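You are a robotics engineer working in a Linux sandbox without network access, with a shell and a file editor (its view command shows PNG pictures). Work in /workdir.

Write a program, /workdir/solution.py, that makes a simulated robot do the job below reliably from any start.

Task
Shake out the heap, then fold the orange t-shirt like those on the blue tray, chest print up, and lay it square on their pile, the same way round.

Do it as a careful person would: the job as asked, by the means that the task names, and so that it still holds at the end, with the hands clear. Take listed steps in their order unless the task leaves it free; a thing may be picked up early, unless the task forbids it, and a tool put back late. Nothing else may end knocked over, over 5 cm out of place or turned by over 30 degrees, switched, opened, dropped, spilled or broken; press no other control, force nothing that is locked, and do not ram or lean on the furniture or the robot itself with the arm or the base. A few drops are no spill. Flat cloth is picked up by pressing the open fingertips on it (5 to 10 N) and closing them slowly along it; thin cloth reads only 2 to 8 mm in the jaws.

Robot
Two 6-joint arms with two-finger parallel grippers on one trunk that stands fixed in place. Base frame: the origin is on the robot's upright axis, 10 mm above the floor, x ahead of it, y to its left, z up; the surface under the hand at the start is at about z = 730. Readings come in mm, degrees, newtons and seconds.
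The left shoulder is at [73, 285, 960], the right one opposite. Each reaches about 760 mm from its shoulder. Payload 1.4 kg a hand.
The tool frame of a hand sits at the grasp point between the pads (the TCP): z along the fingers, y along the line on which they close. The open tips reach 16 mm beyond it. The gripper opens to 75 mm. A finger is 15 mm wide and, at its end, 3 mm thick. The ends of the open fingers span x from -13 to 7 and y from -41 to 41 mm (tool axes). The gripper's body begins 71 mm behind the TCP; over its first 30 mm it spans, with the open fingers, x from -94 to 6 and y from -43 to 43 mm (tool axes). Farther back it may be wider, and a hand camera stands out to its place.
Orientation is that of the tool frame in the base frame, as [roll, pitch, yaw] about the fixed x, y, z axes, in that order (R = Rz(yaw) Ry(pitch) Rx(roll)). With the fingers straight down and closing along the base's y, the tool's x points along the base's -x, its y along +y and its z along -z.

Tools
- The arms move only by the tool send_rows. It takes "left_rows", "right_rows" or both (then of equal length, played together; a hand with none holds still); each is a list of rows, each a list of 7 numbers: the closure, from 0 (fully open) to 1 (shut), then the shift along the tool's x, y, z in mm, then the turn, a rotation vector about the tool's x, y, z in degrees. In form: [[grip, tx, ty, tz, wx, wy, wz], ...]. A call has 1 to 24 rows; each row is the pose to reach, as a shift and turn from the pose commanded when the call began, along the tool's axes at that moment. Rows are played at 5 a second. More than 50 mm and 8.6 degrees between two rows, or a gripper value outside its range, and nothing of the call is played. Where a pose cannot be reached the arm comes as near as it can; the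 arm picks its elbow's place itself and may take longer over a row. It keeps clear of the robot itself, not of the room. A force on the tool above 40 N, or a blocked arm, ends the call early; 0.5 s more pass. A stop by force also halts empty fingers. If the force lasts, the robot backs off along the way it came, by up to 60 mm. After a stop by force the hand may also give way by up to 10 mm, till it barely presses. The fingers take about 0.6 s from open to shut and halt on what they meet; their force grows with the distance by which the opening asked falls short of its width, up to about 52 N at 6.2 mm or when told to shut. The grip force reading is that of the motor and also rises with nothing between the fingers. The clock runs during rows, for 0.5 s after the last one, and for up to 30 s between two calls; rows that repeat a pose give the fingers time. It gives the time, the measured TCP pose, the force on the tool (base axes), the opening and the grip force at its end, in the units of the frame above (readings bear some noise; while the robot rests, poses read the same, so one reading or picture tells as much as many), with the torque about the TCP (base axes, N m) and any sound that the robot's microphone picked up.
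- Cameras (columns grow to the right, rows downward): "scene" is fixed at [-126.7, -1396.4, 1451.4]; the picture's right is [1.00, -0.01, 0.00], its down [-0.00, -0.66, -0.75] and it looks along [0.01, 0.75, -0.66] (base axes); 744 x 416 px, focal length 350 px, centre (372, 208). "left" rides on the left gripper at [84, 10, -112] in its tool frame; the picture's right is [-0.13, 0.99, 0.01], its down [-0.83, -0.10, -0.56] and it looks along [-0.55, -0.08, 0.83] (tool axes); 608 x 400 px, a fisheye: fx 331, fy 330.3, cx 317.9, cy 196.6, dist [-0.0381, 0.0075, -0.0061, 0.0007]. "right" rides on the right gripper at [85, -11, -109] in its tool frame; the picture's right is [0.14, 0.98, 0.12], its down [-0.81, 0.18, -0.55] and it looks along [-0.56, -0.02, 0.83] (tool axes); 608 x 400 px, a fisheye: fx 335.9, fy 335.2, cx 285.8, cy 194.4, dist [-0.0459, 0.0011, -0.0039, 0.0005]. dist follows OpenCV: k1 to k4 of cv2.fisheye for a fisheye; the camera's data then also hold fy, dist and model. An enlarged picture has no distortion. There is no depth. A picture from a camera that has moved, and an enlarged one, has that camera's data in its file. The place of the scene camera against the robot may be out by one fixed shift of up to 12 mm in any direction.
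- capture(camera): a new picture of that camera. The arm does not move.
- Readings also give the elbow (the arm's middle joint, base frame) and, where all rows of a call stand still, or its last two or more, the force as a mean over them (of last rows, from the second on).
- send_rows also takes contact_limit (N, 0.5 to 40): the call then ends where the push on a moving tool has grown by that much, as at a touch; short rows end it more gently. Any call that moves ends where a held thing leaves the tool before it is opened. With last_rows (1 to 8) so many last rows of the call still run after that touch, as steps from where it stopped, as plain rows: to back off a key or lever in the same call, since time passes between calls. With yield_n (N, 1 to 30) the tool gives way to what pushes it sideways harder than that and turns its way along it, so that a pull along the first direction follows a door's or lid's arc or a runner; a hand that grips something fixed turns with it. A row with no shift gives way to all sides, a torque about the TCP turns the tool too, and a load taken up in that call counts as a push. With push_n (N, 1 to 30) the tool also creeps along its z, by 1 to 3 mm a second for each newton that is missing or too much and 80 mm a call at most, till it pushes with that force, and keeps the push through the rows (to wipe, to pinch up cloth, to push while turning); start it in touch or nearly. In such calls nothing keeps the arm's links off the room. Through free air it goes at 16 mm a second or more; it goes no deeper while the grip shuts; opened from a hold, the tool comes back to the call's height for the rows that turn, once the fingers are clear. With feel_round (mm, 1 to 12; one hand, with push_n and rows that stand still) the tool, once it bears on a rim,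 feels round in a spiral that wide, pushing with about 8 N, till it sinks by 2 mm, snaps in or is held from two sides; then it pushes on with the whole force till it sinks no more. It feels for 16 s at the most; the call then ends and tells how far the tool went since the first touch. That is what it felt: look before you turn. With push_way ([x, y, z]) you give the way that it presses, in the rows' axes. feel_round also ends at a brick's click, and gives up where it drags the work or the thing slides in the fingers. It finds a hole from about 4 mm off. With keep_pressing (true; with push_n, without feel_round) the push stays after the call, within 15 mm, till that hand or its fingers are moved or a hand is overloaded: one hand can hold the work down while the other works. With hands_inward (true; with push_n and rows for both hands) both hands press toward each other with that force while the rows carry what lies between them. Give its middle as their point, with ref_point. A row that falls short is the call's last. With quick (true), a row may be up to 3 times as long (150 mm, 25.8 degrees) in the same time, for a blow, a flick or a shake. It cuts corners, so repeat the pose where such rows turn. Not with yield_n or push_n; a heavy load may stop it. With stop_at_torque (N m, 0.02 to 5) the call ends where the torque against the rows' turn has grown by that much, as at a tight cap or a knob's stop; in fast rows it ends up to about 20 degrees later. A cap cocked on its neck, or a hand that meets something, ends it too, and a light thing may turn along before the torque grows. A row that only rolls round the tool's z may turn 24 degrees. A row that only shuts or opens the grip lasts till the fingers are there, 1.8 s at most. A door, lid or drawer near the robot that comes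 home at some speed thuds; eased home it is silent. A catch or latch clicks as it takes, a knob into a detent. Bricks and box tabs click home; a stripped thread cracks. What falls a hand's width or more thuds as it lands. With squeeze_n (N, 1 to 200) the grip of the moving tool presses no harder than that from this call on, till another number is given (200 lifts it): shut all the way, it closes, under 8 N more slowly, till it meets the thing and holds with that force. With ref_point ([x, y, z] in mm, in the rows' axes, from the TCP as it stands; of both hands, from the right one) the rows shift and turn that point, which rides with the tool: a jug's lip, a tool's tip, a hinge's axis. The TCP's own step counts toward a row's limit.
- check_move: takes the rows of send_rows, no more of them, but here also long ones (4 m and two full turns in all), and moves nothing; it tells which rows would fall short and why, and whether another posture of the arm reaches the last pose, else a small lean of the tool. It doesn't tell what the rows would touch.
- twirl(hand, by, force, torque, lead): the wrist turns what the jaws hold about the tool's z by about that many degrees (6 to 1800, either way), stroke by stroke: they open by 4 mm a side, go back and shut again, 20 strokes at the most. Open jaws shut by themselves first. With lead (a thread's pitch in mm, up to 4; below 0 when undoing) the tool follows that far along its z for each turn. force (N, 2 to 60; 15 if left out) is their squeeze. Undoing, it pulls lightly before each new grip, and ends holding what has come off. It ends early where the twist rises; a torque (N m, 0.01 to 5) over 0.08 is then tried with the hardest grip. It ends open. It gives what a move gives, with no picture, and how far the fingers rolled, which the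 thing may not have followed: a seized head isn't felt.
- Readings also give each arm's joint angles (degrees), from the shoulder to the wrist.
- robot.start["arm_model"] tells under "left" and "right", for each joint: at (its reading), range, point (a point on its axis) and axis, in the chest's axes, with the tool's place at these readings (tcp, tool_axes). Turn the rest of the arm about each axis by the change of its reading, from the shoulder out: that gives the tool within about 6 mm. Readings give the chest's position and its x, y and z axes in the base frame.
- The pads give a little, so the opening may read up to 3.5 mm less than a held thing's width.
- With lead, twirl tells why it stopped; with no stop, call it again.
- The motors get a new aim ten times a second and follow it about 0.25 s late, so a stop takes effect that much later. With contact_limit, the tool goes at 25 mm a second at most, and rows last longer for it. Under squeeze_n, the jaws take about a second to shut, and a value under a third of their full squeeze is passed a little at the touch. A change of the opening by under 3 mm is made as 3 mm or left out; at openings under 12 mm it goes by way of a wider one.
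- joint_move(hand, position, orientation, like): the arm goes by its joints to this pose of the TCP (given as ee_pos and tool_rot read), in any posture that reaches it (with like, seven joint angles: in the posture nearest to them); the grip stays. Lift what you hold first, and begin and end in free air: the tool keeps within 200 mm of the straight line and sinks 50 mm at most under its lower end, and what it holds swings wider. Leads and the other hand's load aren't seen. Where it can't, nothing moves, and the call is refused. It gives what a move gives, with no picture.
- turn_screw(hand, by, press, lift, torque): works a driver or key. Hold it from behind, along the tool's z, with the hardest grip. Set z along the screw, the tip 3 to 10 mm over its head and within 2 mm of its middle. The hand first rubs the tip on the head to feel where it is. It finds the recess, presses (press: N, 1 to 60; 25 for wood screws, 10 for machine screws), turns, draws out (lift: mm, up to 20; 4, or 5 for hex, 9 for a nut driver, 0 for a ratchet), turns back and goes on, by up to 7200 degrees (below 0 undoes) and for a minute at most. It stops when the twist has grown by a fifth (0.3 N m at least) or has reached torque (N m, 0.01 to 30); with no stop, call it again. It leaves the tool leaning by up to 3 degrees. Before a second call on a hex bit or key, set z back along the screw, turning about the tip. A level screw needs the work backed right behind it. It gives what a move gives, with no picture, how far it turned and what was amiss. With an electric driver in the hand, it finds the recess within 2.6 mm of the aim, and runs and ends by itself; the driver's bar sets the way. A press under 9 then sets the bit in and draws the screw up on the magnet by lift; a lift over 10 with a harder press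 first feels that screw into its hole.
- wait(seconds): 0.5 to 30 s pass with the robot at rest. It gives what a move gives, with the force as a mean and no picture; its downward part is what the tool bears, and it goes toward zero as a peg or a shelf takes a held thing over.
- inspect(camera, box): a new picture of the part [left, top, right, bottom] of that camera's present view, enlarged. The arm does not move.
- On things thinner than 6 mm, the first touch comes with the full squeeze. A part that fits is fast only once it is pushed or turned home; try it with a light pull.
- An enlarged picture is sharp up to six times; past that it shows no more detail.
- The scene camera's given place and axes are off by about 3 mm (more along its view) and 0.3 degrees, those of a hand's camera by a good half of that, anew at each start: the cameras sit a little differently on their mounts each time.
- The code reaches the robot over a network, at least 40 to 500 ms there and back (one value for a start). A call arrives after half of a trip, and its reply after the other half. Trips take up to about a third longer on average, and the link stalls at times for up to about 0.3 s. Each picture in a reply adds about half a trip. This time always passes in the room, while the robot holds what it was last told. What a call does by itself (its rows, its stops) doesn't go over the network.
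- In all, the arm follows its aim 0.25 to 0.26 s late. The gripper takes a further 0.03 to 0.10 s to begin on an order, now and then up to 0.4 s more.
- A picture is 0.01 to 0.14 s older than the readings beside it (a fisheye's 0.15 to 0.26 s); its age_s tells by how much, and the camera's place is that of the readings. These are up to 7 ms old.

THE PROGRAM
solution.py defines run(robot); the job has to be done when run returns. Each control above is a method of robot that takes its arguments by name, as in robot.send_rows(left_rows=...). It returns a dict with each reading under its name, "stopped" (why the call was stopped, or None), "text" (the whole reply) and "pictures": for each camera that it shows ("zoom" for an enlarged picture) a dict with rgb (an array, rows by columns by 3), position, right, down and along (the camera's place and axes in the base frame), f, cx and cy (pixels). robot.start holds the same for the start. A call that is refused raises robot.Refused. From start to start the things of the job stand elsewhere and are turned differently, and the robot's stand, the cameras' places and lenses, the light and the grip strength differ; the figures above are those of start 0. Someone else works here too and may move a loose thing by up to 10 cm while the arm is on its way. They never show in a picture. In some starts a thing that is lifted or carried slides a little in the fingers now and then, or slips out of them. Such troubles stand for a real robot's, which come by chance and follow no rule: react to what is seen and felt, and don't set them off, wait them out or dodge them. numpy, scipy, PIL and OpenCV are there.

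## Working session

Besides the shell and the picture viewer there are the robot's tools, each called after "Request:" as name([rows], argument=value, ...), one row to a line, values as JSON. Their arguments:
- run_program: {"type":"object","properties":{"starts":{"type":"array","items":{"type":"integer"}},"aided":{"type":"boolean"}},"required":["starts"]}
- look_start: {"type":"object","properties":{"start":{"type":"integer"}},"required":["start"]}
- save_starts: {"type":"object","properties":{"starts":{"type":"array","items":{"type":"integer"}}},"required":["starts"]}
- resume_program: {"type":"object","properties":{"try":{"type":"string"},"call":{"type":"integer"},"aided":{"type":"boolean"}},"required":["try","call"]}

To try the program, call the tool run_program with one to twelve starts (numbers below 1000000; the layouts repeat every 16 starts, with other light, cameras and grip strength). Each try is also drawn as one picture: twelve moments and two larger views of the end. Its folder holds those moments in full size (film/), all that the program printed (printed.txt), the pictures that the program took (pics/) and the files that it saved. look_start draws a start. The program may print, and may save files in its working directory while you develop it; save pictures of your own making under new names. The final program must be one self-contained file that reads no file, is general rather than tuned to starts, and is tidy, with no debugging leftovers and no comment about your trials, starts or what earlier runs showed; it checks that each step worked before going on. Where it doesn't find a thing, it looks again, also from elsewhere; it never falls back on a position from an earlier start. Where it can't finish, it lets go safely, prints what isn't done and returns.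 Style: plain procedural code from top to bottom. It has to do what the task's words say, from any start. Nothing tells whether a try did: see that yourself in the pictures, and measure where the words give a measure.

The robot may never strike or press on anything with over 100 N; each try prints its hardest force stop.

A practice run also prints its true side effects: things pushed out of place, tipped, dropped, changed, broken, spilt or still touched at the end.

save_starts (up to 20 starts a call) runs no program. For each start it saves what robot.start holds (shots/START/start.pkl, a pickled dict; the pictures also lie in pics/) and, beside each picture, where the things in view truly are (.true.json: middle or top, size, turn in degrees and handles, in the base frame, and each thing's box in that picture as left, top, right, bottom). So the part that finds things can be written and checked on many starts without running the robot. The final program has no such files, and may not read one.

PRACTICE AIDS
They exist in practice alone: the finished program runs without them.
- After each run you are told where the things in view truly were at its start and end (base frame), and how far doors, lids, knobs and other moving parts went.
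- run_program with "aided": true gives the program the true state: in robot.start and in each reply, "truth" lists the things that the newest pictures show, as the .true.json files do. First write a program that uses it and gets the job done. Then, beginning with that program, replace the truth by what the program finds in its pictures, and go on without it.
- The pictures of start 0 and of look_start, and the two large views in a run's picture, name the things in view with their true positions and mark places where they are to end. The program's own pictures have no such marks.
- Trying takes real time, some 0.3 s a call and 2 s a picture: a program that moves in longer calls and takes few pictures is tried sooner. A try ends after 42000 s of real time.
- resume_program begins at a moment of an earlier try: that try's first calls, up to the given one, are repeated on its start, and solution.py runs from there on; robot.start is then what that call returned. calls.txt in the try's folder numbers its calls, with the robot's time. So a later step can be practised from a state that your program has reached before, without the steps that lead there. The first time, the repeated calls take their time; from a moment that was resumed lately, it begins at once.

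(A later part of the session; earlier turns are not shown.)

View /workdir/v/scenes0.jpg

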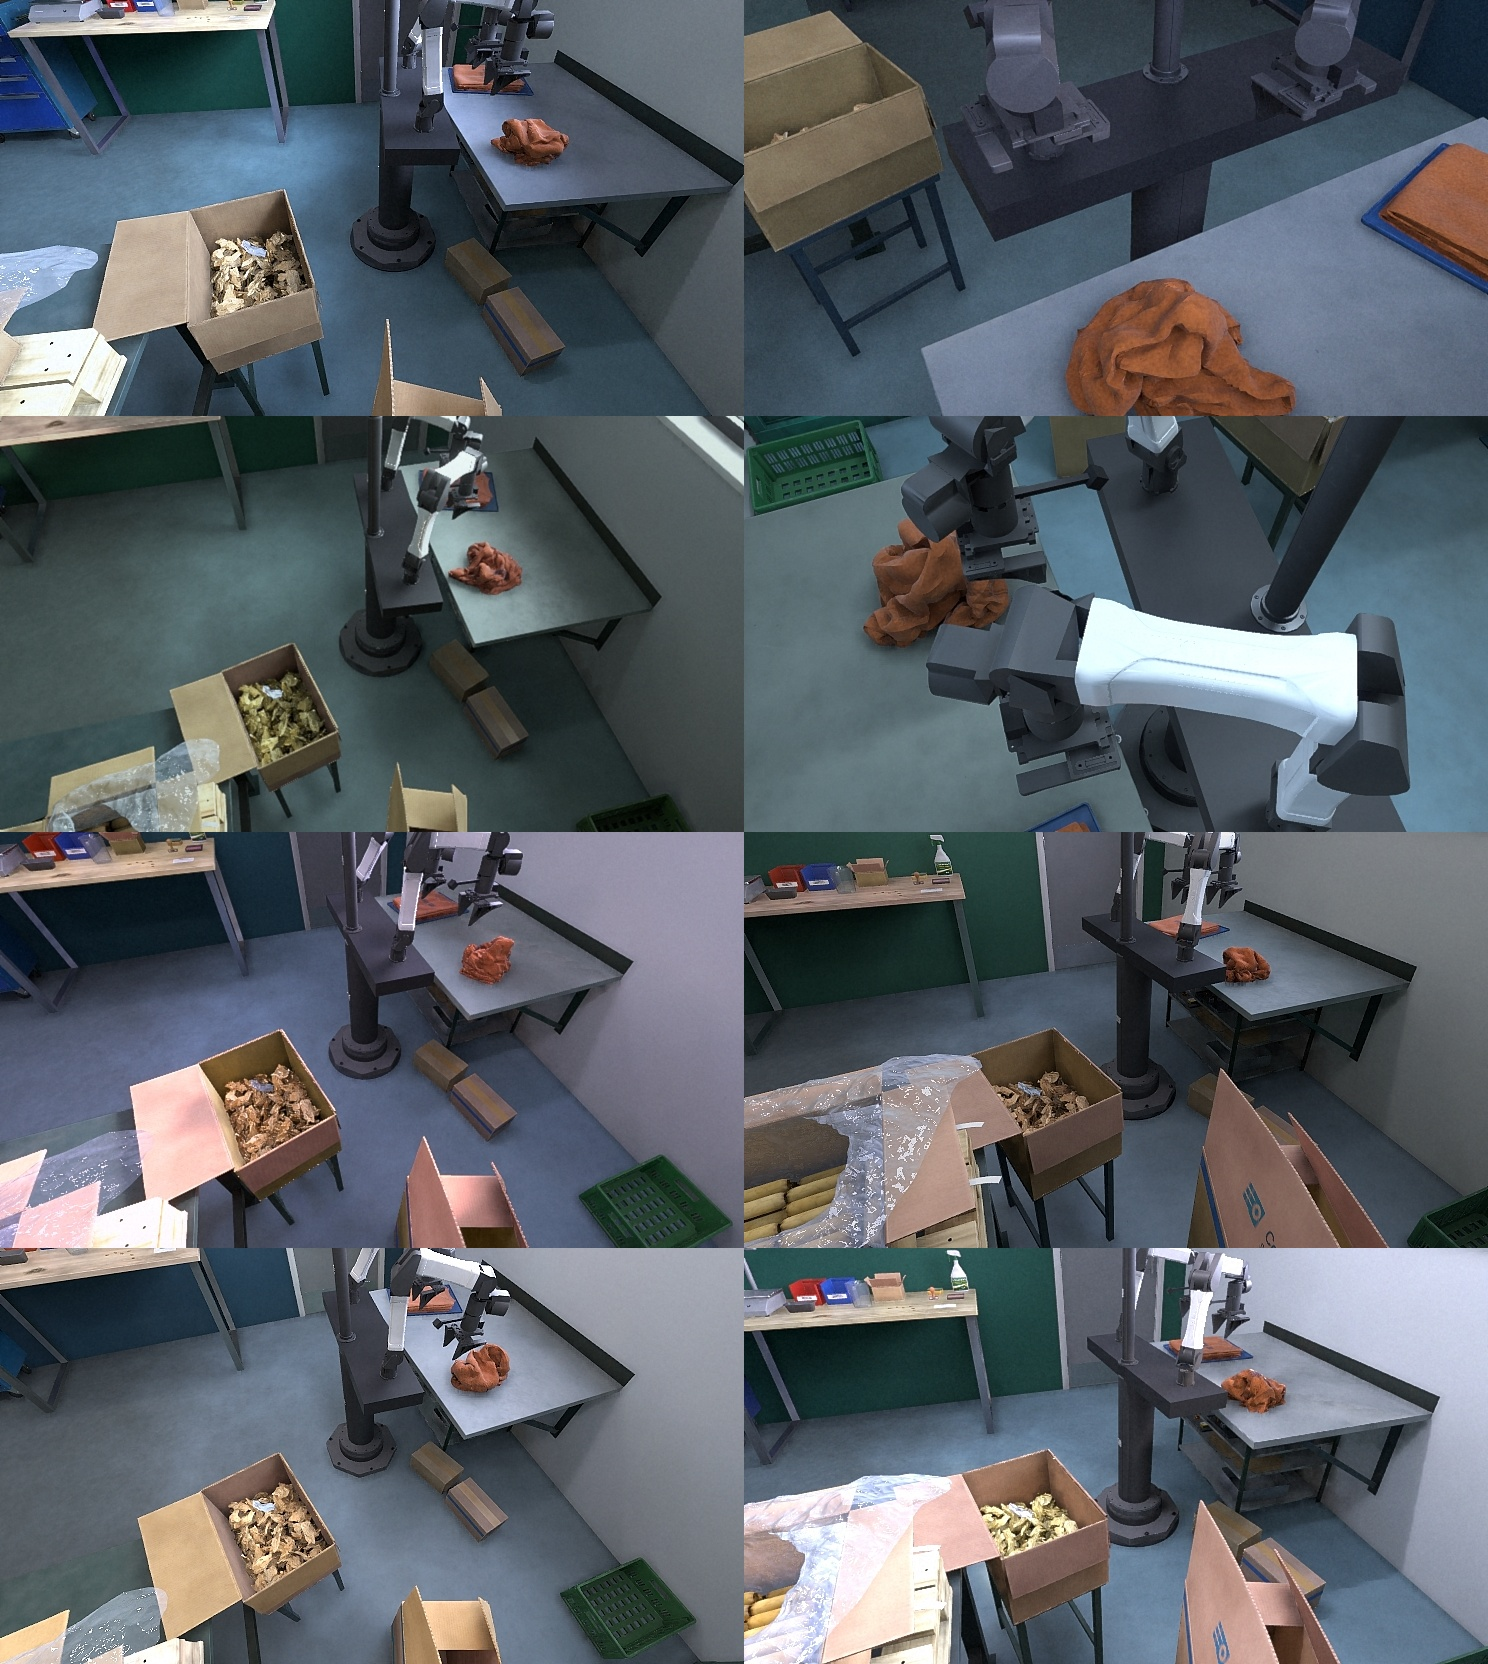

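View /workdir/v/scenes1.jpg

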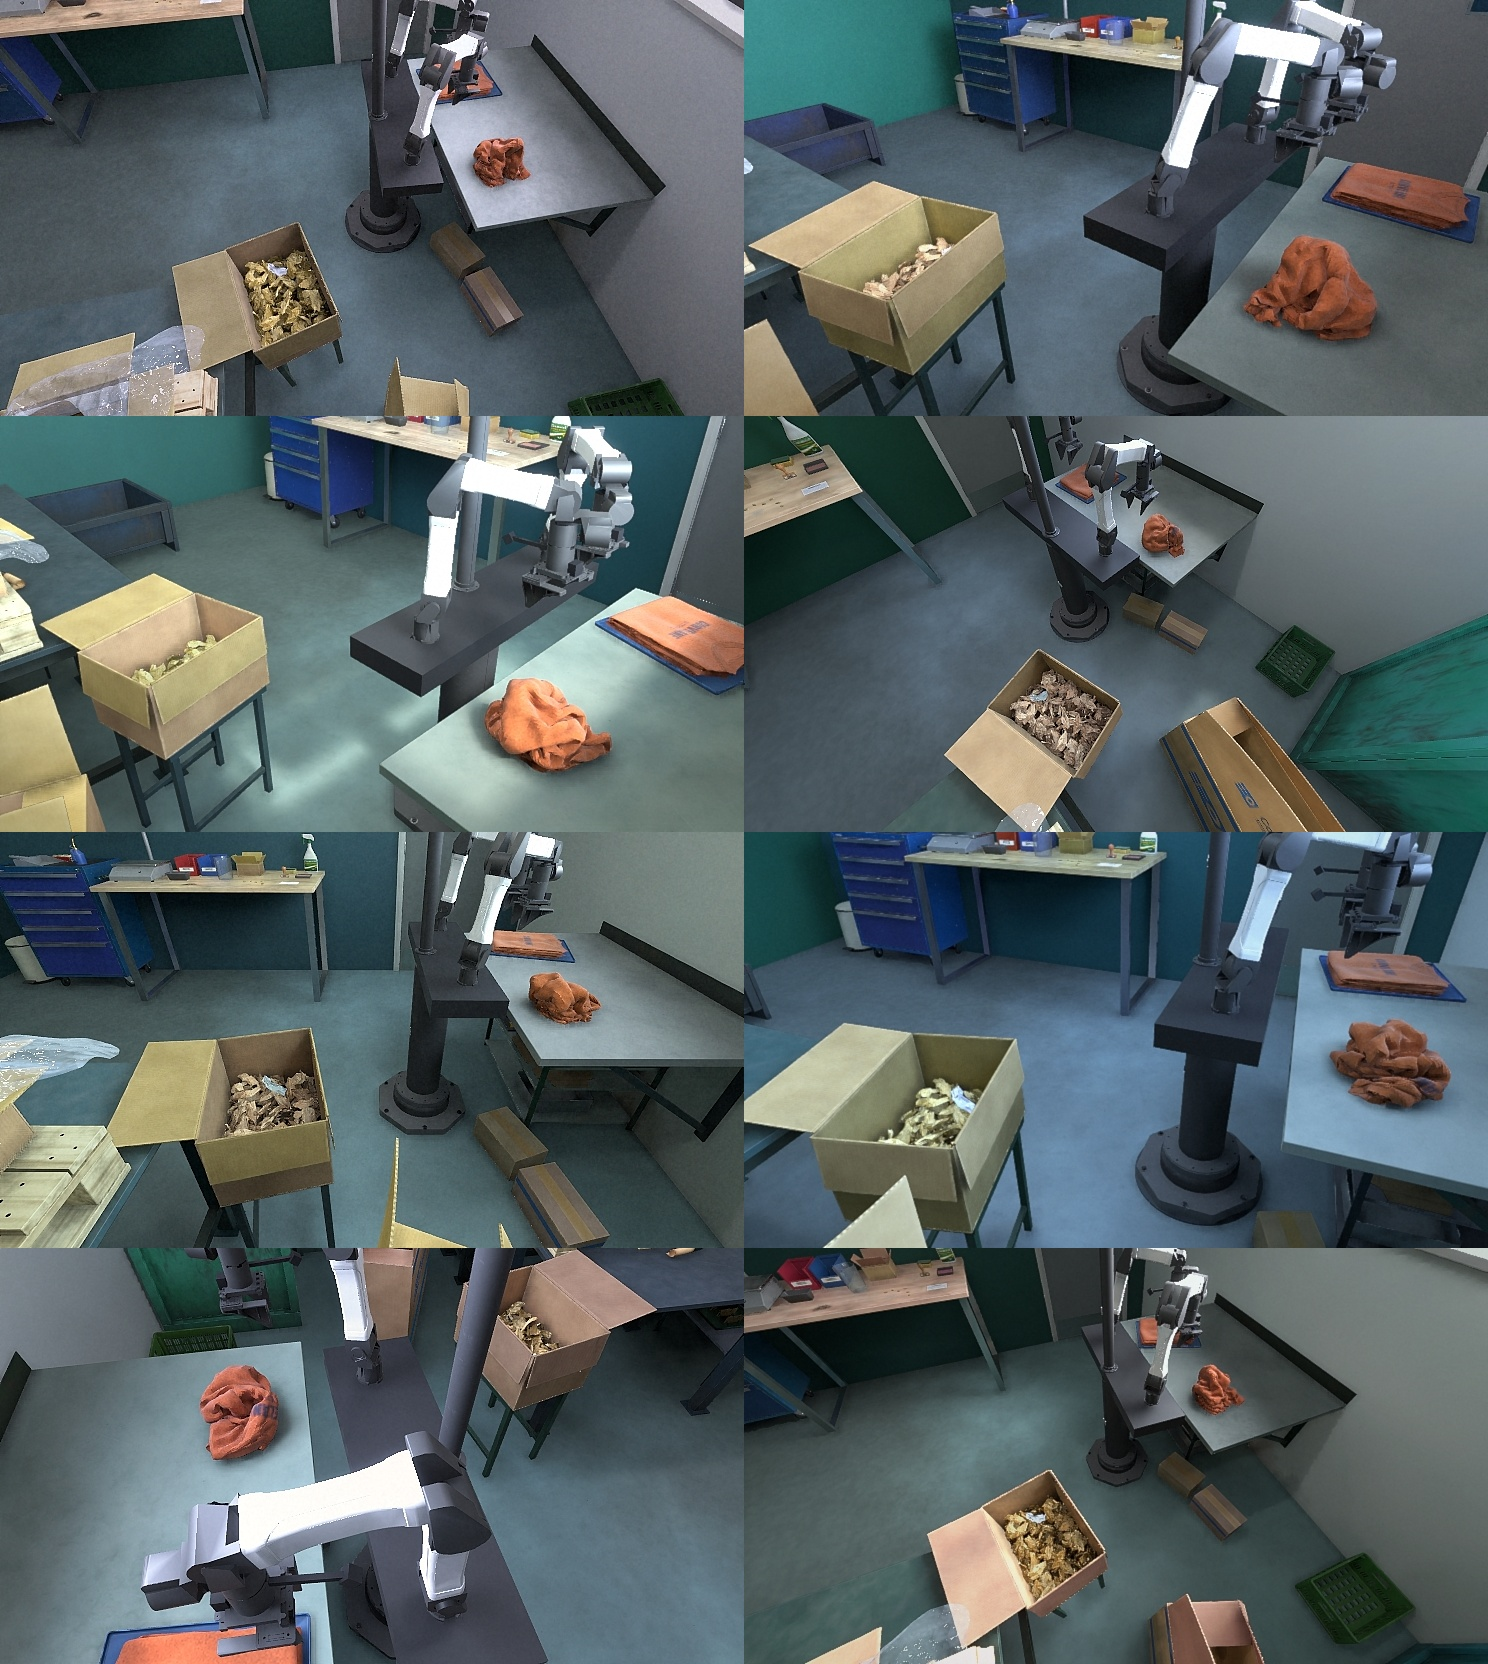

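View /workdir/v/lefts.jpg

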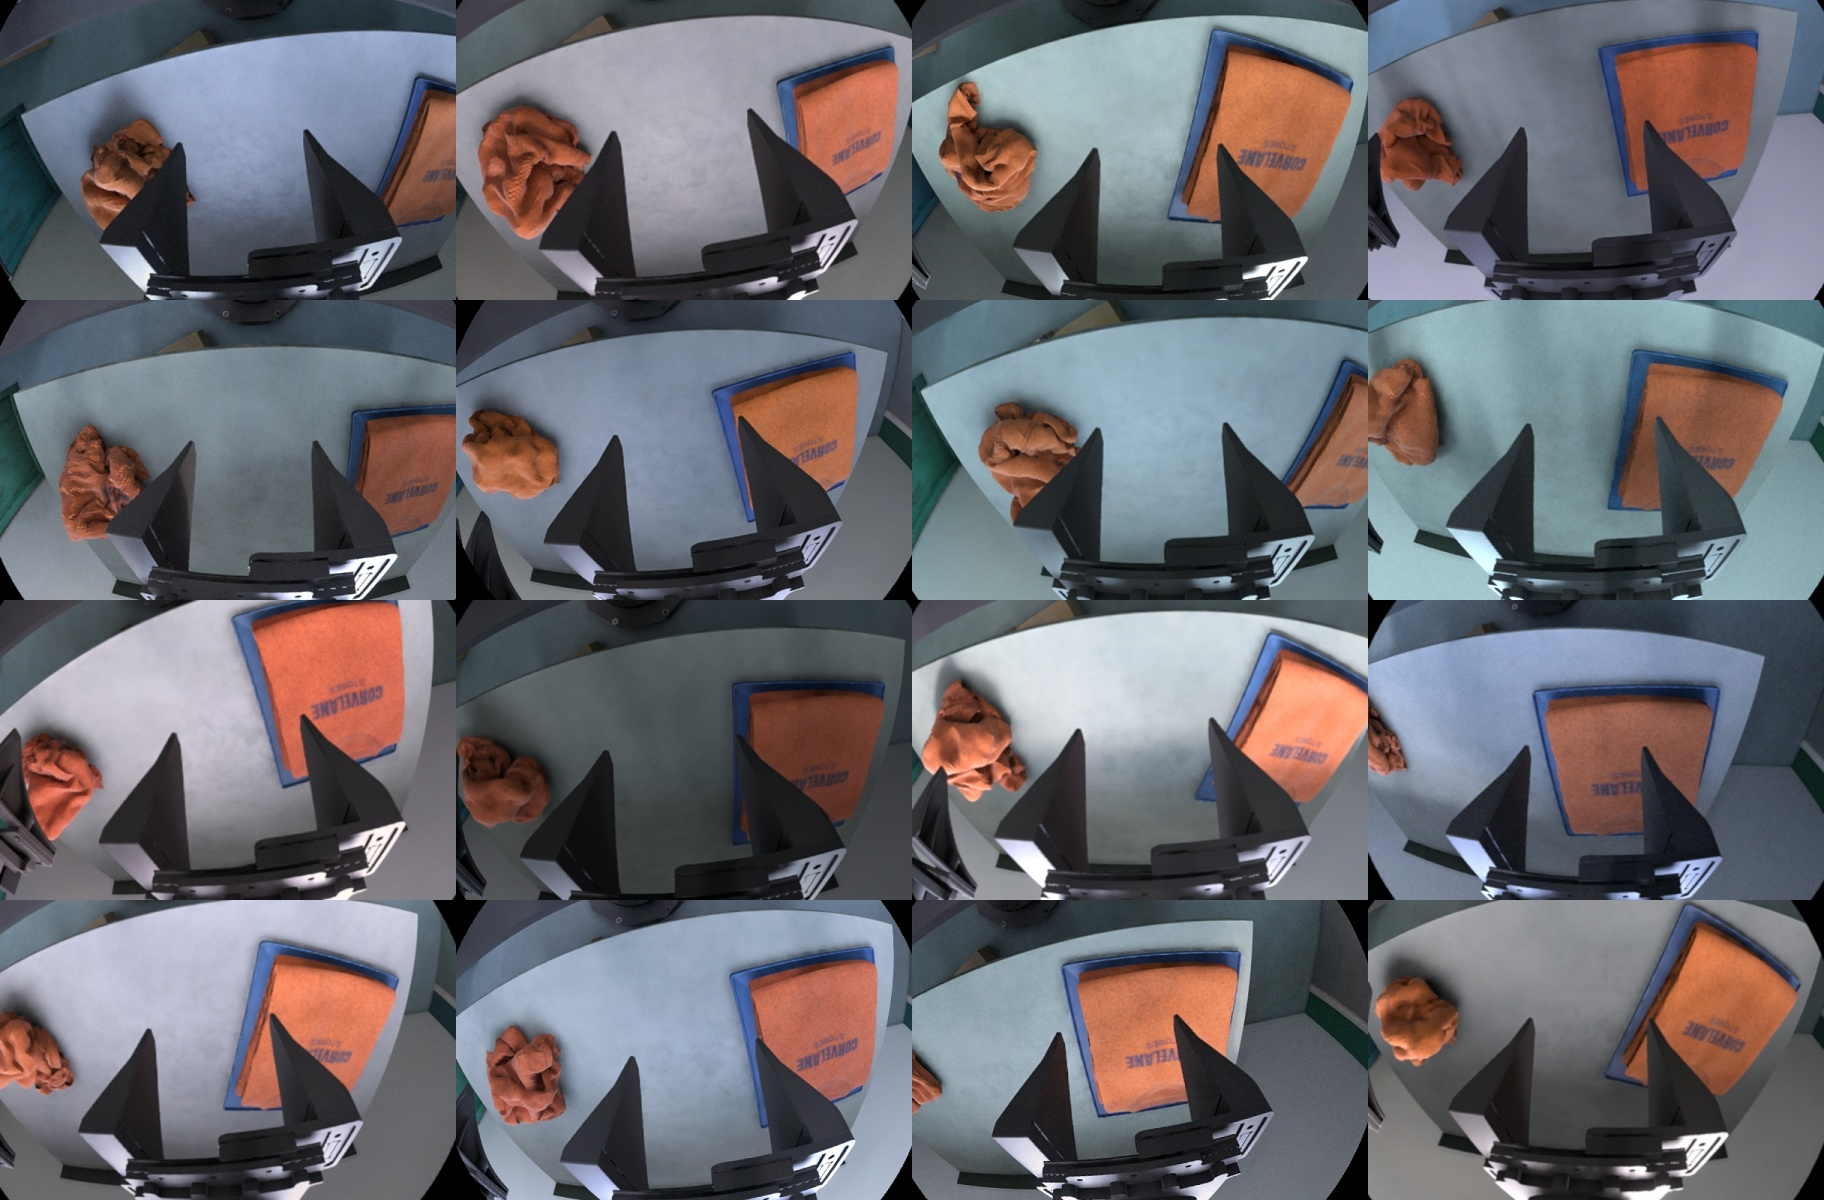

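```bash
cd /workdir; mkdir -p src; cat > src/base.py <<'EOF'
import time
import numpy as np
import cv2
from scipy.spatial.transform import Rotation as Rot, Slerp

HANDS = ("left", "right")
BASE = {"left": np.array([60.0, 300.0]), "right": np.array([60.0, -300.0])}
SHOULDER_Z, SHOULDER_OUT, UPPER, FORE, FORE_BEND, WRIST, FINGER, TCP_OFF = 960.0, 20.0, 264.0, 252.2, 13.77, 74.1, 166.2, 44.3


def unit(v):
    v = np.asarray(v, float)
    return v / max(np.linalg.norm(v), 1e-9)


def rot(axis, deg):
    return Rot.from_euler(axis, deg, degrees=True).as_matrix()


def ik(hand, p, R):
    """Joint angles for a tool pose, and their least margin to a limit (below 0: out of reach)."""
    w = p - FINGER * R[:, 2] - TCP_OFF * R[:, 0]
    d = w[:2] - BASE[hand]
    q1 = np.arctan2(d[1], d[0])
    A = rot("z", np.degrees(q1))
    z = A.T @ R[:, 2]
    side = np.arcsin(np.clip(z[1], -1, 1))
    pitch = np.arctan2(z[0], z[2]) % (2 * np.pi)
    if pitch > 1.6 * np.pi:
        pitch -= 2 * np.pi
    r = np.hypot(*d) - SHOULDER_OUT - WRIST * np.sin(pitch)
    h = w[2] - SHOULDER_Z - WRIST * np.cos(pitch)
    span = np.hypot(r, h)
    bend = np.arccos(np.clip((span ** 2 - UPPER ** 2 - FORE ** 2) / (2 * UPPER * FORE), -1, 1))
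    q2 = np.degrees(np.arctan2(r, h) - np.arctan2(FORE * np.sin(bend), UPPER + FORE * np.cos(bend)))
    q3 = np.degrees(bend) + FORE_BEND
    q4 = np.degrees(pitch) - q2 - q3
    B = A @ rot("y", np.degrees(pitch)) @ rot("x", -np.degrees(side))
    x = B.T @ R[:, 0]
    q6 = np.degrees(np.arctan2(x[1], x[0]))
    q = np.array([np.degrees(q1), q2, q3, q4, np.degrees(side), q6])
    margin = min(140 - abs(q[0]), q2 + 88, 118 - q2, 175 - q3, 88 - abs(q4), 88 - abs(q[4]), 118 - abs(q6),
                 UPPER + FORE - span)
    return q, margin


def fk(hand, q):
    A = rot("z", q[0])
    a2, a3, a4 = np.radians([q[1], q[1] + q[2] - FORE_BEND, q[1] + q[2] + q[3]])
    r = SHOULDER_OUT + UPPER * np.sin(a2) + FORE * np.sin(a3) + WRIST * np.sin(a4)
    h = SHOULDER_Z + UPPER * np.cos(a2) + FORE * np.cos(a3) + WRIST * np.cos(a4)
    R = A @ rot("y", np.degrees(a4)) @ rot("x", -q[4]) @ rot("z", q[5])
    w = np.array([*BASE[hand], 0.0]) + A @ np.array([r, 0.0, h])
    return w + FINGER * R[:, 2] + TCP_OFF * R[:, 0], R


def project(cam, P):
    """Pixels of base-frame points."""
    d = np.asarray(P, float) - cam["position"]
    x, y, z = d @ cam["right"], d @ cam["down"], d @ cam["along"]
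    if cam.get("model") == "fisheye":
        r = np.hypot(x, y) + 1e-9
        t = np.minimum(np.arctan2(r, z), 1.5)
        k = cam["dist"]
        t2 = t * t
        s = t * (1 + t2 * (k[0] + t2 * (k[1] + t2 * (k[2] + t2 * k[3])))) / r
    else:
        s = 1 / np.maximum(z, 1e-3)
    return np.stack([cam["cx"] + cam["f"] * x * s, cam["cy"] + cam.get("fy", cam["f"]) * y * s], -1)


def rays(cam, uv):
    uv = np.asarray(uv, float)
    x = (uv[..., 0] - cam["cx"]) / cam["f"]
    y = (uv[..., 1] - cam["cy"]) / cam.get("fy", cam["f"])
    z = np.ones_like(x)
    if cam.get("model") == "fisheye":
        rd = np.hypot(x, y) + 1e-9
        t = rd.copy()
        k = cam["dist"]
        for _ in range(8):
            t2 = t * t
            t = rd / (1 + t2 * (k[0] + t2 * (k[1] + t2 * (k[2] + t2 * k[3]))))
        x, y, z = x / rd * np.sin(t), y / rd * np.sin(t), np.cos(t)
    d = x[..., None] * cam["right"] + y[..., None] * cam["down"] + z[..., None] * cam["along"]
    return d / np.linalg.norm(d, axis=-1, keepdims=True)


def on_plane(cam, uv, z):
    d = rays(cam, uv)
    return cam["position"] + d * ((z - cam["position"][2]) / d[..., 2])[..., None]
EOF
cat > t1.py <<'EOF'
import sys,pickle,json; sys.path.insert(0,'src')
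from base import *
outs=[]
for i in range(16):
    d=pickle.load(open(f'shots/{i}/start.pkl','rb'))
    for h in HANDS:
        p=np.array(d[h+'_ee_pos']);R=Rot.from_euler('xyz',d[h+'_tool_rot'],degrees=True).as_matrix()
        q,m=ik(h,p,R)
        c=d['pictures'][h]
        print(i,h,p,np.round(q,1),d[h+'_joint angles'],np.round(R.T@(c['position']-p)),np.round(R.T@c['along'],2),c['f'],c['cx'],c['cy'])
    t=json.load(open(f'shots/{i}/pics/000_scene.true.json'))['things'][0]
    z=min(c[2] for c in t['own_corners'])-1
    xs=np.arange(1100,0,-3.);ys=np.arange(750,-750,-3.)
    P=np.stack(list(np.meshgrid(xs,ys,indexing='ij'))+[np.full((len(xs),len(ys)),z)],-1)
    c=d['pictures']['scene']
    uv=project(c,P).astype(np.float32)
    im=cv2.remap(c['rgb'],uv[...,0],uv[...,1],cv2.INTER_LINEAR)[...,::-1].copy()
    for x in range(0,1100,200): cv2.line(im,(0,int((1100-x)/3)),(500,int((1100-x)/3)),(0,255,255),1)
    for y in range(-600,700,200): cv2.line(im,(int((750-y)/3),0),(int((750-y)/3),400),(0,255,255),1)
    outs.append(im)
cv2.imwrite('v/tops.jpg',np.vstack([np.hstack(outs[i:i+4]) for i in range(0,16,4)]))
EOF
python3 t1.py
```

```text
0 left [270.8  -1.5 982.4] [-49.4  28.   69.2  82.7  -0.8 -49.1] [49.5, 27.9, 0.0, 69.3, 82.7, 89.2, 49.2] [  84.   10. -111.] [-0.55 -0.08  0.83] 331.0 317.9 196.6
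0 right [ 258.5 -296.8 1008.4] [  0.5  -6.  103.8  82.3   0.4   0.3] [0.5, -6.1, 0.0, 103.9, 82.2, 89.6, 0.4] [  87.  -12. -108.] [-0.56 -0.02  0.83] 335.9 285.8 194.4
1 left [274.1 -31.6 985.6] [-51.7  33.1  60.4  84.5  -0.9 -51.5] [51.7, 33.0, 0.0, 60.4, 84.5, 89.1, 51.6] [  80.    6. -105.] [-0.62 -0.07  0.78] 348.7 295.7 203.7
1 right [ 264.7 -397.9 1032.5] [-21.7  -0.1  92.7  87.3   0.4 -21.6] [-21.7, -0.2, 0.0, 92.8, 87.3, 89.7, -21.6] [  83.  -12. -111.] [-0.58  0.12  0.81] 325.0 311.1 210.6
2 left [290.7 164.6 996.6] [-26.    7.3  93.1  79.4  -0.4 -26. ] [26.0, 7.2, 0.0, 93.1, 79.4, 89.6, 26.1] [  85.    3. -105.] [-0.57 -0.1   0.82] 324.7 301.7 204.9
2 right [ 260.6  -84.5 1017.9] [41.5 12.3 82.3 85.2 -0.3 41.4] [41.5, 12.2, 0.0, 82.3, 85.2, 90.2, 41.4] [  85.  -12. -106.] [-0.54  0.03  0.84] 314.4 304.6 203.8
3 left [ 285.4  172.4 1032.1] [-25.1   6.8  85.5  87.7  -0.4 -25.2] [25.1, 6.8, 0.0, 85.5, 87.8, 89.7, 25.2] [  86.    4. -109.] [-0.62 -0.01  0.79] 326.4 295.7 196.2
3 right [ 309.5 -116.2  990.8] [32.1 17.8 81.7 81.8 -0.  31.8] [32.1, 17.7, 0.0, 81.9, 81.8, 90.0, 31.8] [  81.   -4. -107.] [-0.59  0.1   0.8 ] 323.7 309.7 197.2
4 left [273.   -6.3 988.3] [-49.8  29.1  66.   84.4  -0.5 -49.6] [49.9, 29.0, 0.0, 66.1, 84.3, 89.6, 49.7] [  83.    6. -110.] [-0.55 -0.1   0.83] 324.6 318.9 201.7
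4 right [ 280.1 -381.1 1033.8] [-17.2   1.7  90.5  87.5   0.3 -17.6] [-17.2, 1.7, 0.0, 90.5, 87.5, 89.7, -17.6] [  81.  -11. -108.] [-0.58  0.03  0.81] 336.8 306.7 199.1
5 left [266.9  69.5 990.3] [-42.7  14.3  86.   78.7   0.2 -42.6] [42.7, 14.2, 0.0, 86.1, 78.7, 90.2, 42.6] [  82.    9. -107.] [-0.6  -0.03  0.8 ] 314.1 310.6 189.9
5 right [ 300.4 -144.4 1017. ] [28.5 11.9 83.  84.9  0.4 28.4] [28.5, 11.8, 0.0, 83.1, 84.9, 89.7, 28.4] [  83.   -6. -111.] [-0.57  0.12  0.81] 328.8 298.2 199.2
6 left [272.8 -15.3 990.9] [-50.8  31.6  61.5  86.7   0.  -50.7] [50.9, 31.5, 0.0, 61.7, 86.6, 90.0, 50.7] [  82.    3. -109.] [-0.59 -0.11  0.8 ] 335.9 307.6 198.1
6 right [ 262.9 -388.6  990.3] [-19.8  -3.1 105.1  76.9   0.2 -20.3] [-19.8, -3.2, 0.0, 105.2, 76.9, 89.8, -20.2] [  85.   -4. -107.] [-0.65  0.12  0.75] 332.3 304.5 200.6
7 left [308.6 128.8 992.1] [-30.5  14.9  84.9  80.2   0.3 -30.4] [30.5, 14.9, 0.0, 85.0, 80.2, 90.3, 30.4] [  84.   10. -107.] [-0.61 -0.07  0.79] 340.0 296.2 188.6
7 right [ 293.2 -159.4  991.9] [26.7  8.3 93.  78.5  0.3 26.6] [26.7, 8.2, 0.0, 93.0, 78.5, 89.7, 26.7] [  86.  -13. -112.] [-0.59  0.01  0.8 ] 310.6 303.7 195.1
8 left [ 293.9  162.7 1025.7] [-26.5   9.   84.4  86.4   0.4 -26.6] [26.5, 8.9, 0.0, 84.5, 86.4, 90.4, 26.6] [  81.    5. -111.] [-0.61 -0.1   0.79] 337.3 300.1 205.0
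8 right [262.5 -77.3 991.3] [42.3 13.2 87.2 79.5 -0.3 42.1] [42.3, 13.2, 0.0, 87.2, 79.5, 90.4, 42.1] [  82.  -14. -112.] [-0.65  0.07  0.76] 335.8 311.0 208.1
9 left [291.  163.7 993.8] [-26.1   7.4  93.6  78.7  -0.4 -26.1] [26.1, 7.3, 0.0, 93.7, 78.7, 89.5, 26.1] [  77.   13. -106.] [-0.55 -0.02  0.84] 327.5 310.5 206.4
9 right [264.  -66.2 994. ] [43.1 15.1 84.3 80.4  0.4 43. ] [43.1, 15.0, 0.0, 84.3, 80.4, 89.7, 43.0] [  87.  -13. -110.] [-0.61  0.04  0.79] 328.6 301.5 202.1
10 left [ 261.7   73.  1009. ] [-42.9  15.3  80.7  85.1   0.3 -42.8] [43.0, 15.3, 0.0, 80.7, 85.1, 90.4, 42.8] [  82.    8. -108.] [-0.62 -0.05  0.78] 337.9 315.6 205.0
10 right [ 280.6 -176.8 1008.6] [25.1  5.8 92.2 83.3 -0.2 24.6] [25.1, 5.7, 0.0, 92.3, 83.3, 90.1, 24.6] [  82.  -11. -111.] [-0.56  0.    0.83] 315.9 298.7 204.4
11 left [306.4 298.5 980.7] [-1.000e-01  4.000e+00  1.003e+02  7.570e+01 -4.000e-01  2.000e-01] [0.1, 3.9, 0.0, 100.4, 75.6, 89.6, -0.2] [  87.   11. -109.] [-0.56  0.01  0.83] 311.3 313.1 200.5
11 right [ 270.1 -287.2  980.9] [  2.7  -3.7 108.   75.8   0.2   2.8] [2.7, -3.8, 0.0, 108.1, 75.8, 89.8, 2.8] [  80.  -13. -106.] [-0.6   0.07  0.8 ] 313.0 313.5 198.1
12 left [ 288.4  167.9 1004.7] [-25.6   6.6  91.9  81.1  -0.4 -25.6] [25.6, 6.5, 0.0, 92.0, 81.1, 89.6, 25.6] [  88.   11. -110.] [-0.62 -0.06  0.79] 334.3 286.0 188.0
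12 right [ 260.   -88.1 1004.5] [41.  10.9 86.9 81.6 -0.1 41. ] [41.0, 10.9, 0.0, 87.0, 81.5, 90.1, 41.0] [  81.  -12. -108.] [-0.6   0.1   0.79] 322.6 315.8 200.7
13 left [302.9 143.6 992.8] [-28.8  11.9  88.5  79.4   0.4 -28.7] [28.8, 11.8, 0.0, 88.5, 79.4, 90.4, 28.7] [  83.    3. -105.] [-0.54 -0.08  0.84] 323.7 303.5 199.6
13 right [ 303.9 -138.7  992.9] [29.1 12.6 87.7 79.5  0.2 29.4] [29.2, 12.5, 0.0, 87.8, 79.5, 89.8, 29.5] [  87.   -9. -107.] [-0.62  0.06  0.78] 337.8 303.0 197.8
14 left [307.7 301.4 999.4] [ 0.2  4.1 95.8 79.7  0.1  0.1] [-0.2, 4.1, 0.0, 95.9, 79.6, 90.1, -0.1] [  82.    4. -106.] [-0.61 -0.    0.79] 302.3 285.8 189.7
14 right [ 284.2 -431.7  999.5] [-26.3   5.6  94.2  79.8   0.3 -26.1] [-26.3, 5.6, 0.0, 94.2, 79.8, 89.7, -26.1] [  81.   -6. -112.] [-0.64  0.08  0.77] 338.5 299.5 206.4
15 left [ 305.4  135.5 1005.3] [-29.4  13.5  83.7  82.6  -0.3 -29.5] [29.4, 13.5, 0.0, 83.7, 82.7, 89.6, 29.5] [  87.    7. -110.] [-0.65 -0.08  0.76] 314.6 285.8 202.0
15 right [ 256.1  -96.2 1004.9] [40.4  9.4 88.6 81.7 -0.2 40.2] [40.4, 9.4, 0.0, 88.7, 81.7, 90.2, 40.3] [  83.   -5. -108.] [-0.66  0.06  0.75] 336.7 299.0 205.0
```

View /workdir/v/tops.jpg

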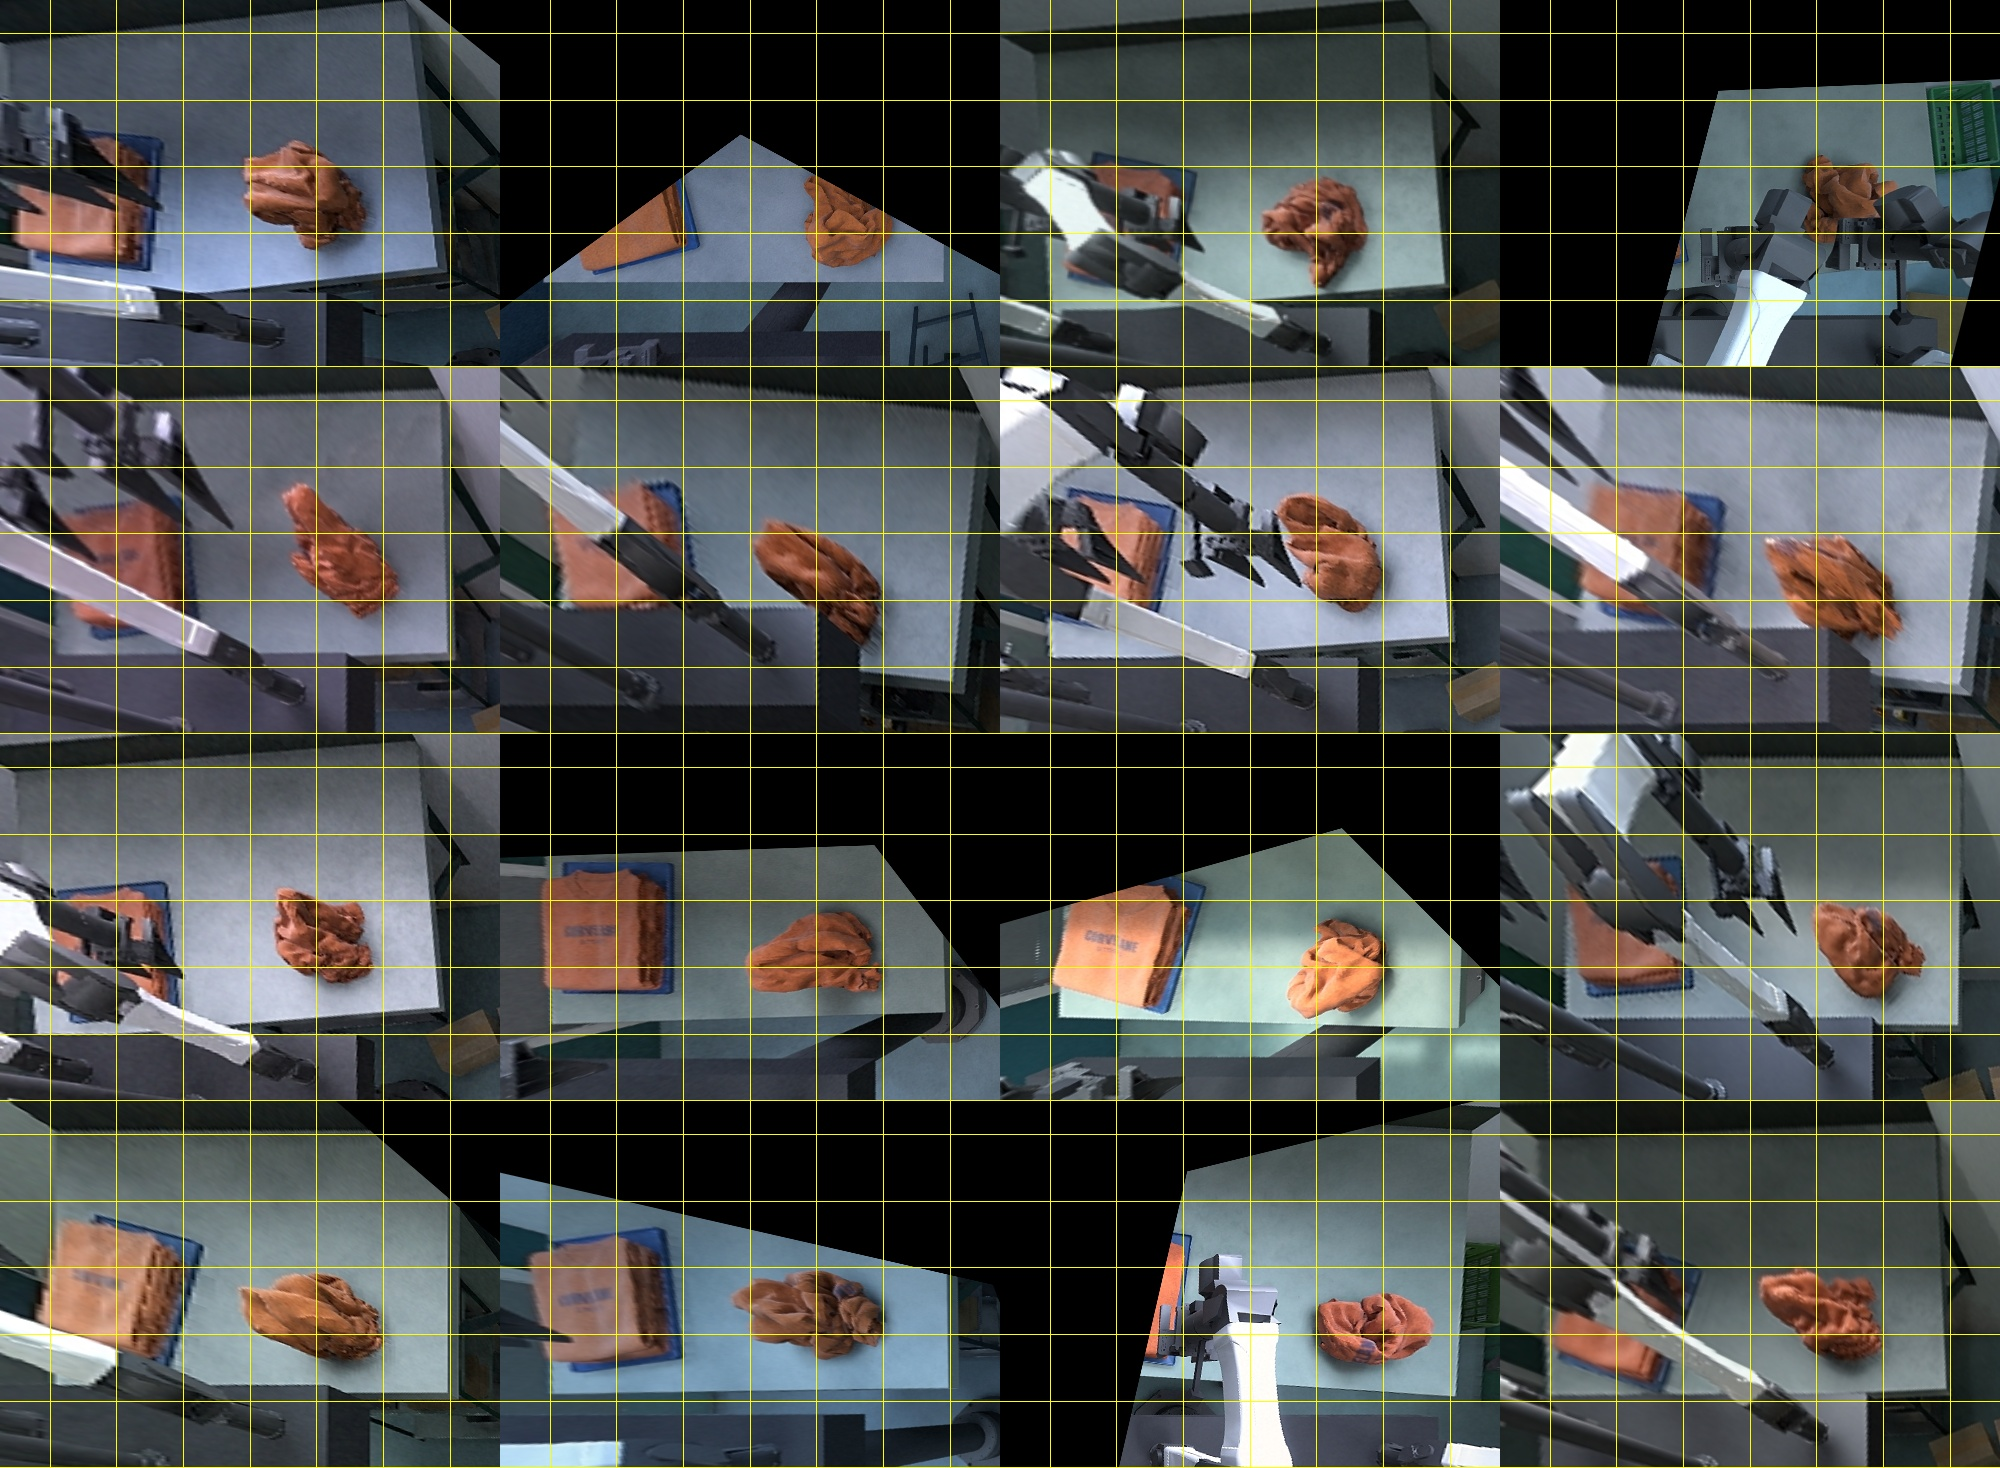

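```bash
cd /workdir; cat > src/e1.py <<'EOF'

import os, pickle
S = {"cmd": {}, "grip": {"left": 0.0, "right": 0.0}}

def pose_of(r, h):
    return np.array(r[h + "_ee_pos"], float), Rot.from_euler("xyz", r[h + "_tool_rot"], degrees=True).as_matrix()

def play(robot, paths, **kw):
    n = max(len(v) for v in paths.values())
    for a in range(0, n, 24):
        args = {}
        ends = {}
        for h, path in paths.items():
            p0, R0 = S["cmd"][h]
            rows = []
            for i in range(a, min(n, a + 24)):
                p, R, g = path[min(i, len(path) - 1)]
                rows.append([float(g), *map(float, R0.T @ (p - p0)), *map(float, Rot.from_matrix(R0.T @ R).as_rotvec(degrees=True))])
            args[h + "_rows"] = rows
            ends[h] = (p, R, g)
        t = time.time()
        r = robot.send_rows(**args, **kw)
        for h, (p, R, g) in ends.items():
            S["cmd"][h] = (p, R); S["grip"][h] = g
            pm, Rm = pose_of(r, h)
            print(f"{r['clock']:.1f} wall {time.time()-t:.1f} n{len(rows)}", h, np.round(p), "err", np.round(pm - p, 1), np.round(Rot.from_matrix(Rm @ R.T).as_rotvec(degrees=True), 1), r[h + "_ft_force"], r[h + "_grip_width"], r[h + "_grasp_force"], r["stopped"], list(r.get("pictures", {})))
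        S["last"] = r
        if r["stopped"]:
            print(r["text"])
            break
    return r

def line(h, p, R, g=None, step=45, ang=8, start=None):
    p0, R0 = start or S["cmd"][h]
    g = S["grip"][h] if g is None else g
    p = np.asarray(p, float)
    w = Rot.from_matrix(R0.T @ R).as_rotvec(degrees=True)
    n = int(max(1, np.ceil(np.linalg.norm(p - p0) / step), np.ceil(np.linalg.norm(w) / ang)))
    return [(p0 + (p - p0) * k / n, R0 @ Rot.from_rotvec(w * k / n, degrees=True).as_matrix(), g) for k in range(1, n + 1)]

def jpath(h, q, g=None):
    q0 = ik(h, *S["cmd"][h])[0]
    q = np.array(q, float)
    g = S["grip"][h] if g is None else g
    for n in range(1, 200):
        P = [fk(h, q0 + (q - q0) * k / n) for k in range(n + 1)]
        if all(np.linalg.norm(a[0] - b[0]) < 48 and Rot.from_matrix(a[1].T @ b[1]).magnitude() < np.radians(8.3) for a, b in zip(P, P[1:])):
            return [(p, R, g) for p, R in P[1:]]

DOWN = np.diag([-1.0, 1.0, -1.0])

def snap(robot, cam):
    t = time.time()
    r = robot.capture(camera=cam)
    print("capture", cam, r.get("clock"), f"wall {time.time()-t:.1f}", list(r), r.get("truth"))
    return r

def run(robot):
    print(os.getcwd())
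    for h in HANDS:
        S["cmd"][h] = pose_of(robot.start, h)
    tr = [t for t in robot.start["truth"] if t["name"] == "orange t-shirt"][0]
    r = play(robot, {"left": jpath("left", [0, -10, 88, 85, 0, 0], 1), "right": jpath("right", [0, -10, 88, 85, 0, 0], 1)})
    print(r["text"])
    snap(robot, "left"); snap(robot, "right")
    t = time.time()
    r = robot.inspect(camera="left", box=[150, 0, 450, 200])
    print("inspect", time.time() - t, {k: (v if k != "rgb" else v.shape) for k, v in r["pictures"]["zoom"].items()}, r["text"])
    r = robot.inspect(camera="right", box=[200, 0, 450, 170])
    play(robot, {"left": jpath("left", [0, 0, 65, 86, 20, -100], 1), "right": jpath("right", [0, 0, 65, 86, -20, 100], 1)})
    snap(robot, "left"); snap(robot, "right"); snap(robot, "scene")
    play(robot, {"left": jpath("left", [0, 0, 65, 86, 20, 100], 1), "right": jpath("right", [0, 0, 65, 86, -20, -100], 1)})
    snap(robot, "left"); snap(robot, "right"); snap(robot, "scene")
    c = np.array(tr["centre"])
    play(robot, {"right": jpath("right", ik("right", np.array([c[0], c[1], 930]), DOWN)[0], 0), "left": jpath("left", [-30, -20, 100, 30, -45, 0], 0)})
    play(robot, {"right": line("right", [c[0], c[1], tr["top_z"] - 60], DOWN, step=25)})
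    play(robot, {"right": line("right", *S["cmd"]["right"], g=1)})
    snap(robot, "right")
    play(robot, {"right": line("right", [480, -250, 1100], rot("y", -45) @ DOWN)})
    snap(robot, "scene"); snap(robot, "left")
    play(robot, {"right": line("right", [480, -250, 1500], rot("y", -130) @ DOWN)})
    snap(robot, "scene"); snap(robot, "left")
    t = time.time(); r = robot.wait(seconds=3); print("wait", time.time() - t, r["text"])
    play(robot, {"right": line("right", [700, -250, 1100], rot("y", -80) @ DOWN)})
    play(robot, {"right": line("right", [700, -250, 850], rot("y", -60) @ DOWN)})
    play(robot, {"right": line("right", *S["cmd"]["right"], g=0)})
    snap(robot, "scene")
EOF
cat src/base.py src/e1.py > solution.py; python3 -c "
import sys; sys.path.insert(0,'.')
from solution import *
for p,a in [([480,-250,1100],-45),([480,-250,1500],-130),([700,-250,1100],-80),([700,-250,850],-60),([479,-250,790],0)]:
    print(ik('right',np.array(p,float),rot('y',a)@DOWN))
for q in ([0, 0, 65, 86, 20, -100],[0, 0, 65, 86, 20, 100],[0, -10, 88, 85, 0, 0],[-30, -20, 100, 30, -45, 0]):
    p,R=fk('left',q); print(p,p+R@[84,10,-110],R@[-.58,0,.81])
"
```

```text
(array([ 8.51892173,  5.61908927, 79.94370592, 49.75502712, -6.01264714,
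        6.04603055]), np.float64(38.244972879349504))
(array([ 10.71620429,  -1.37858325,  67.2091553 , -16.32766891,
        -8.18916498,  -6.93562777]), np.float64(55.09044420157346))
(array([ 5.89785078, 32.39613227, 70.80387384, -3.14787364, -5.80793861,
        1.02767352]), np.float64(62.59245258317719))
(array([ 5.51111001, 52.7492967 , 77.17227002, -9.80648696, -4.77091648,
        2.76194333]), np.float64(65.25070330381813))
(array([ 6.15960276, 52.76429063, 71.77830326, 55.4574061 ,  0.        ,
        6.15960276]), np.float64(32.542593897177085))
[ 402.23432016  315.8477934  1171.20080415] [ 370.27042997  198.85882593 1238.63885881] [ 0.18621377  0.81377793 -0.54368181]
[ 387.76633367  397.83970224 1197.3017427 ] [ 345.59543501  436.32071995 1323.78030445] [ 0.37563661 -0.2597053  -0.88540967]
[ 289.16733704  300.         1086.88352709] [ 176.67685002  310.         1167.51782705] [ 0.79147784  0.         -0.60503126]
[ 283.0668287    35.51057465 1202.56546451] [ 243.06840652  156.58326417 1147.81576063] [ 0.35152458 -0.86431504  0.34912746]
```

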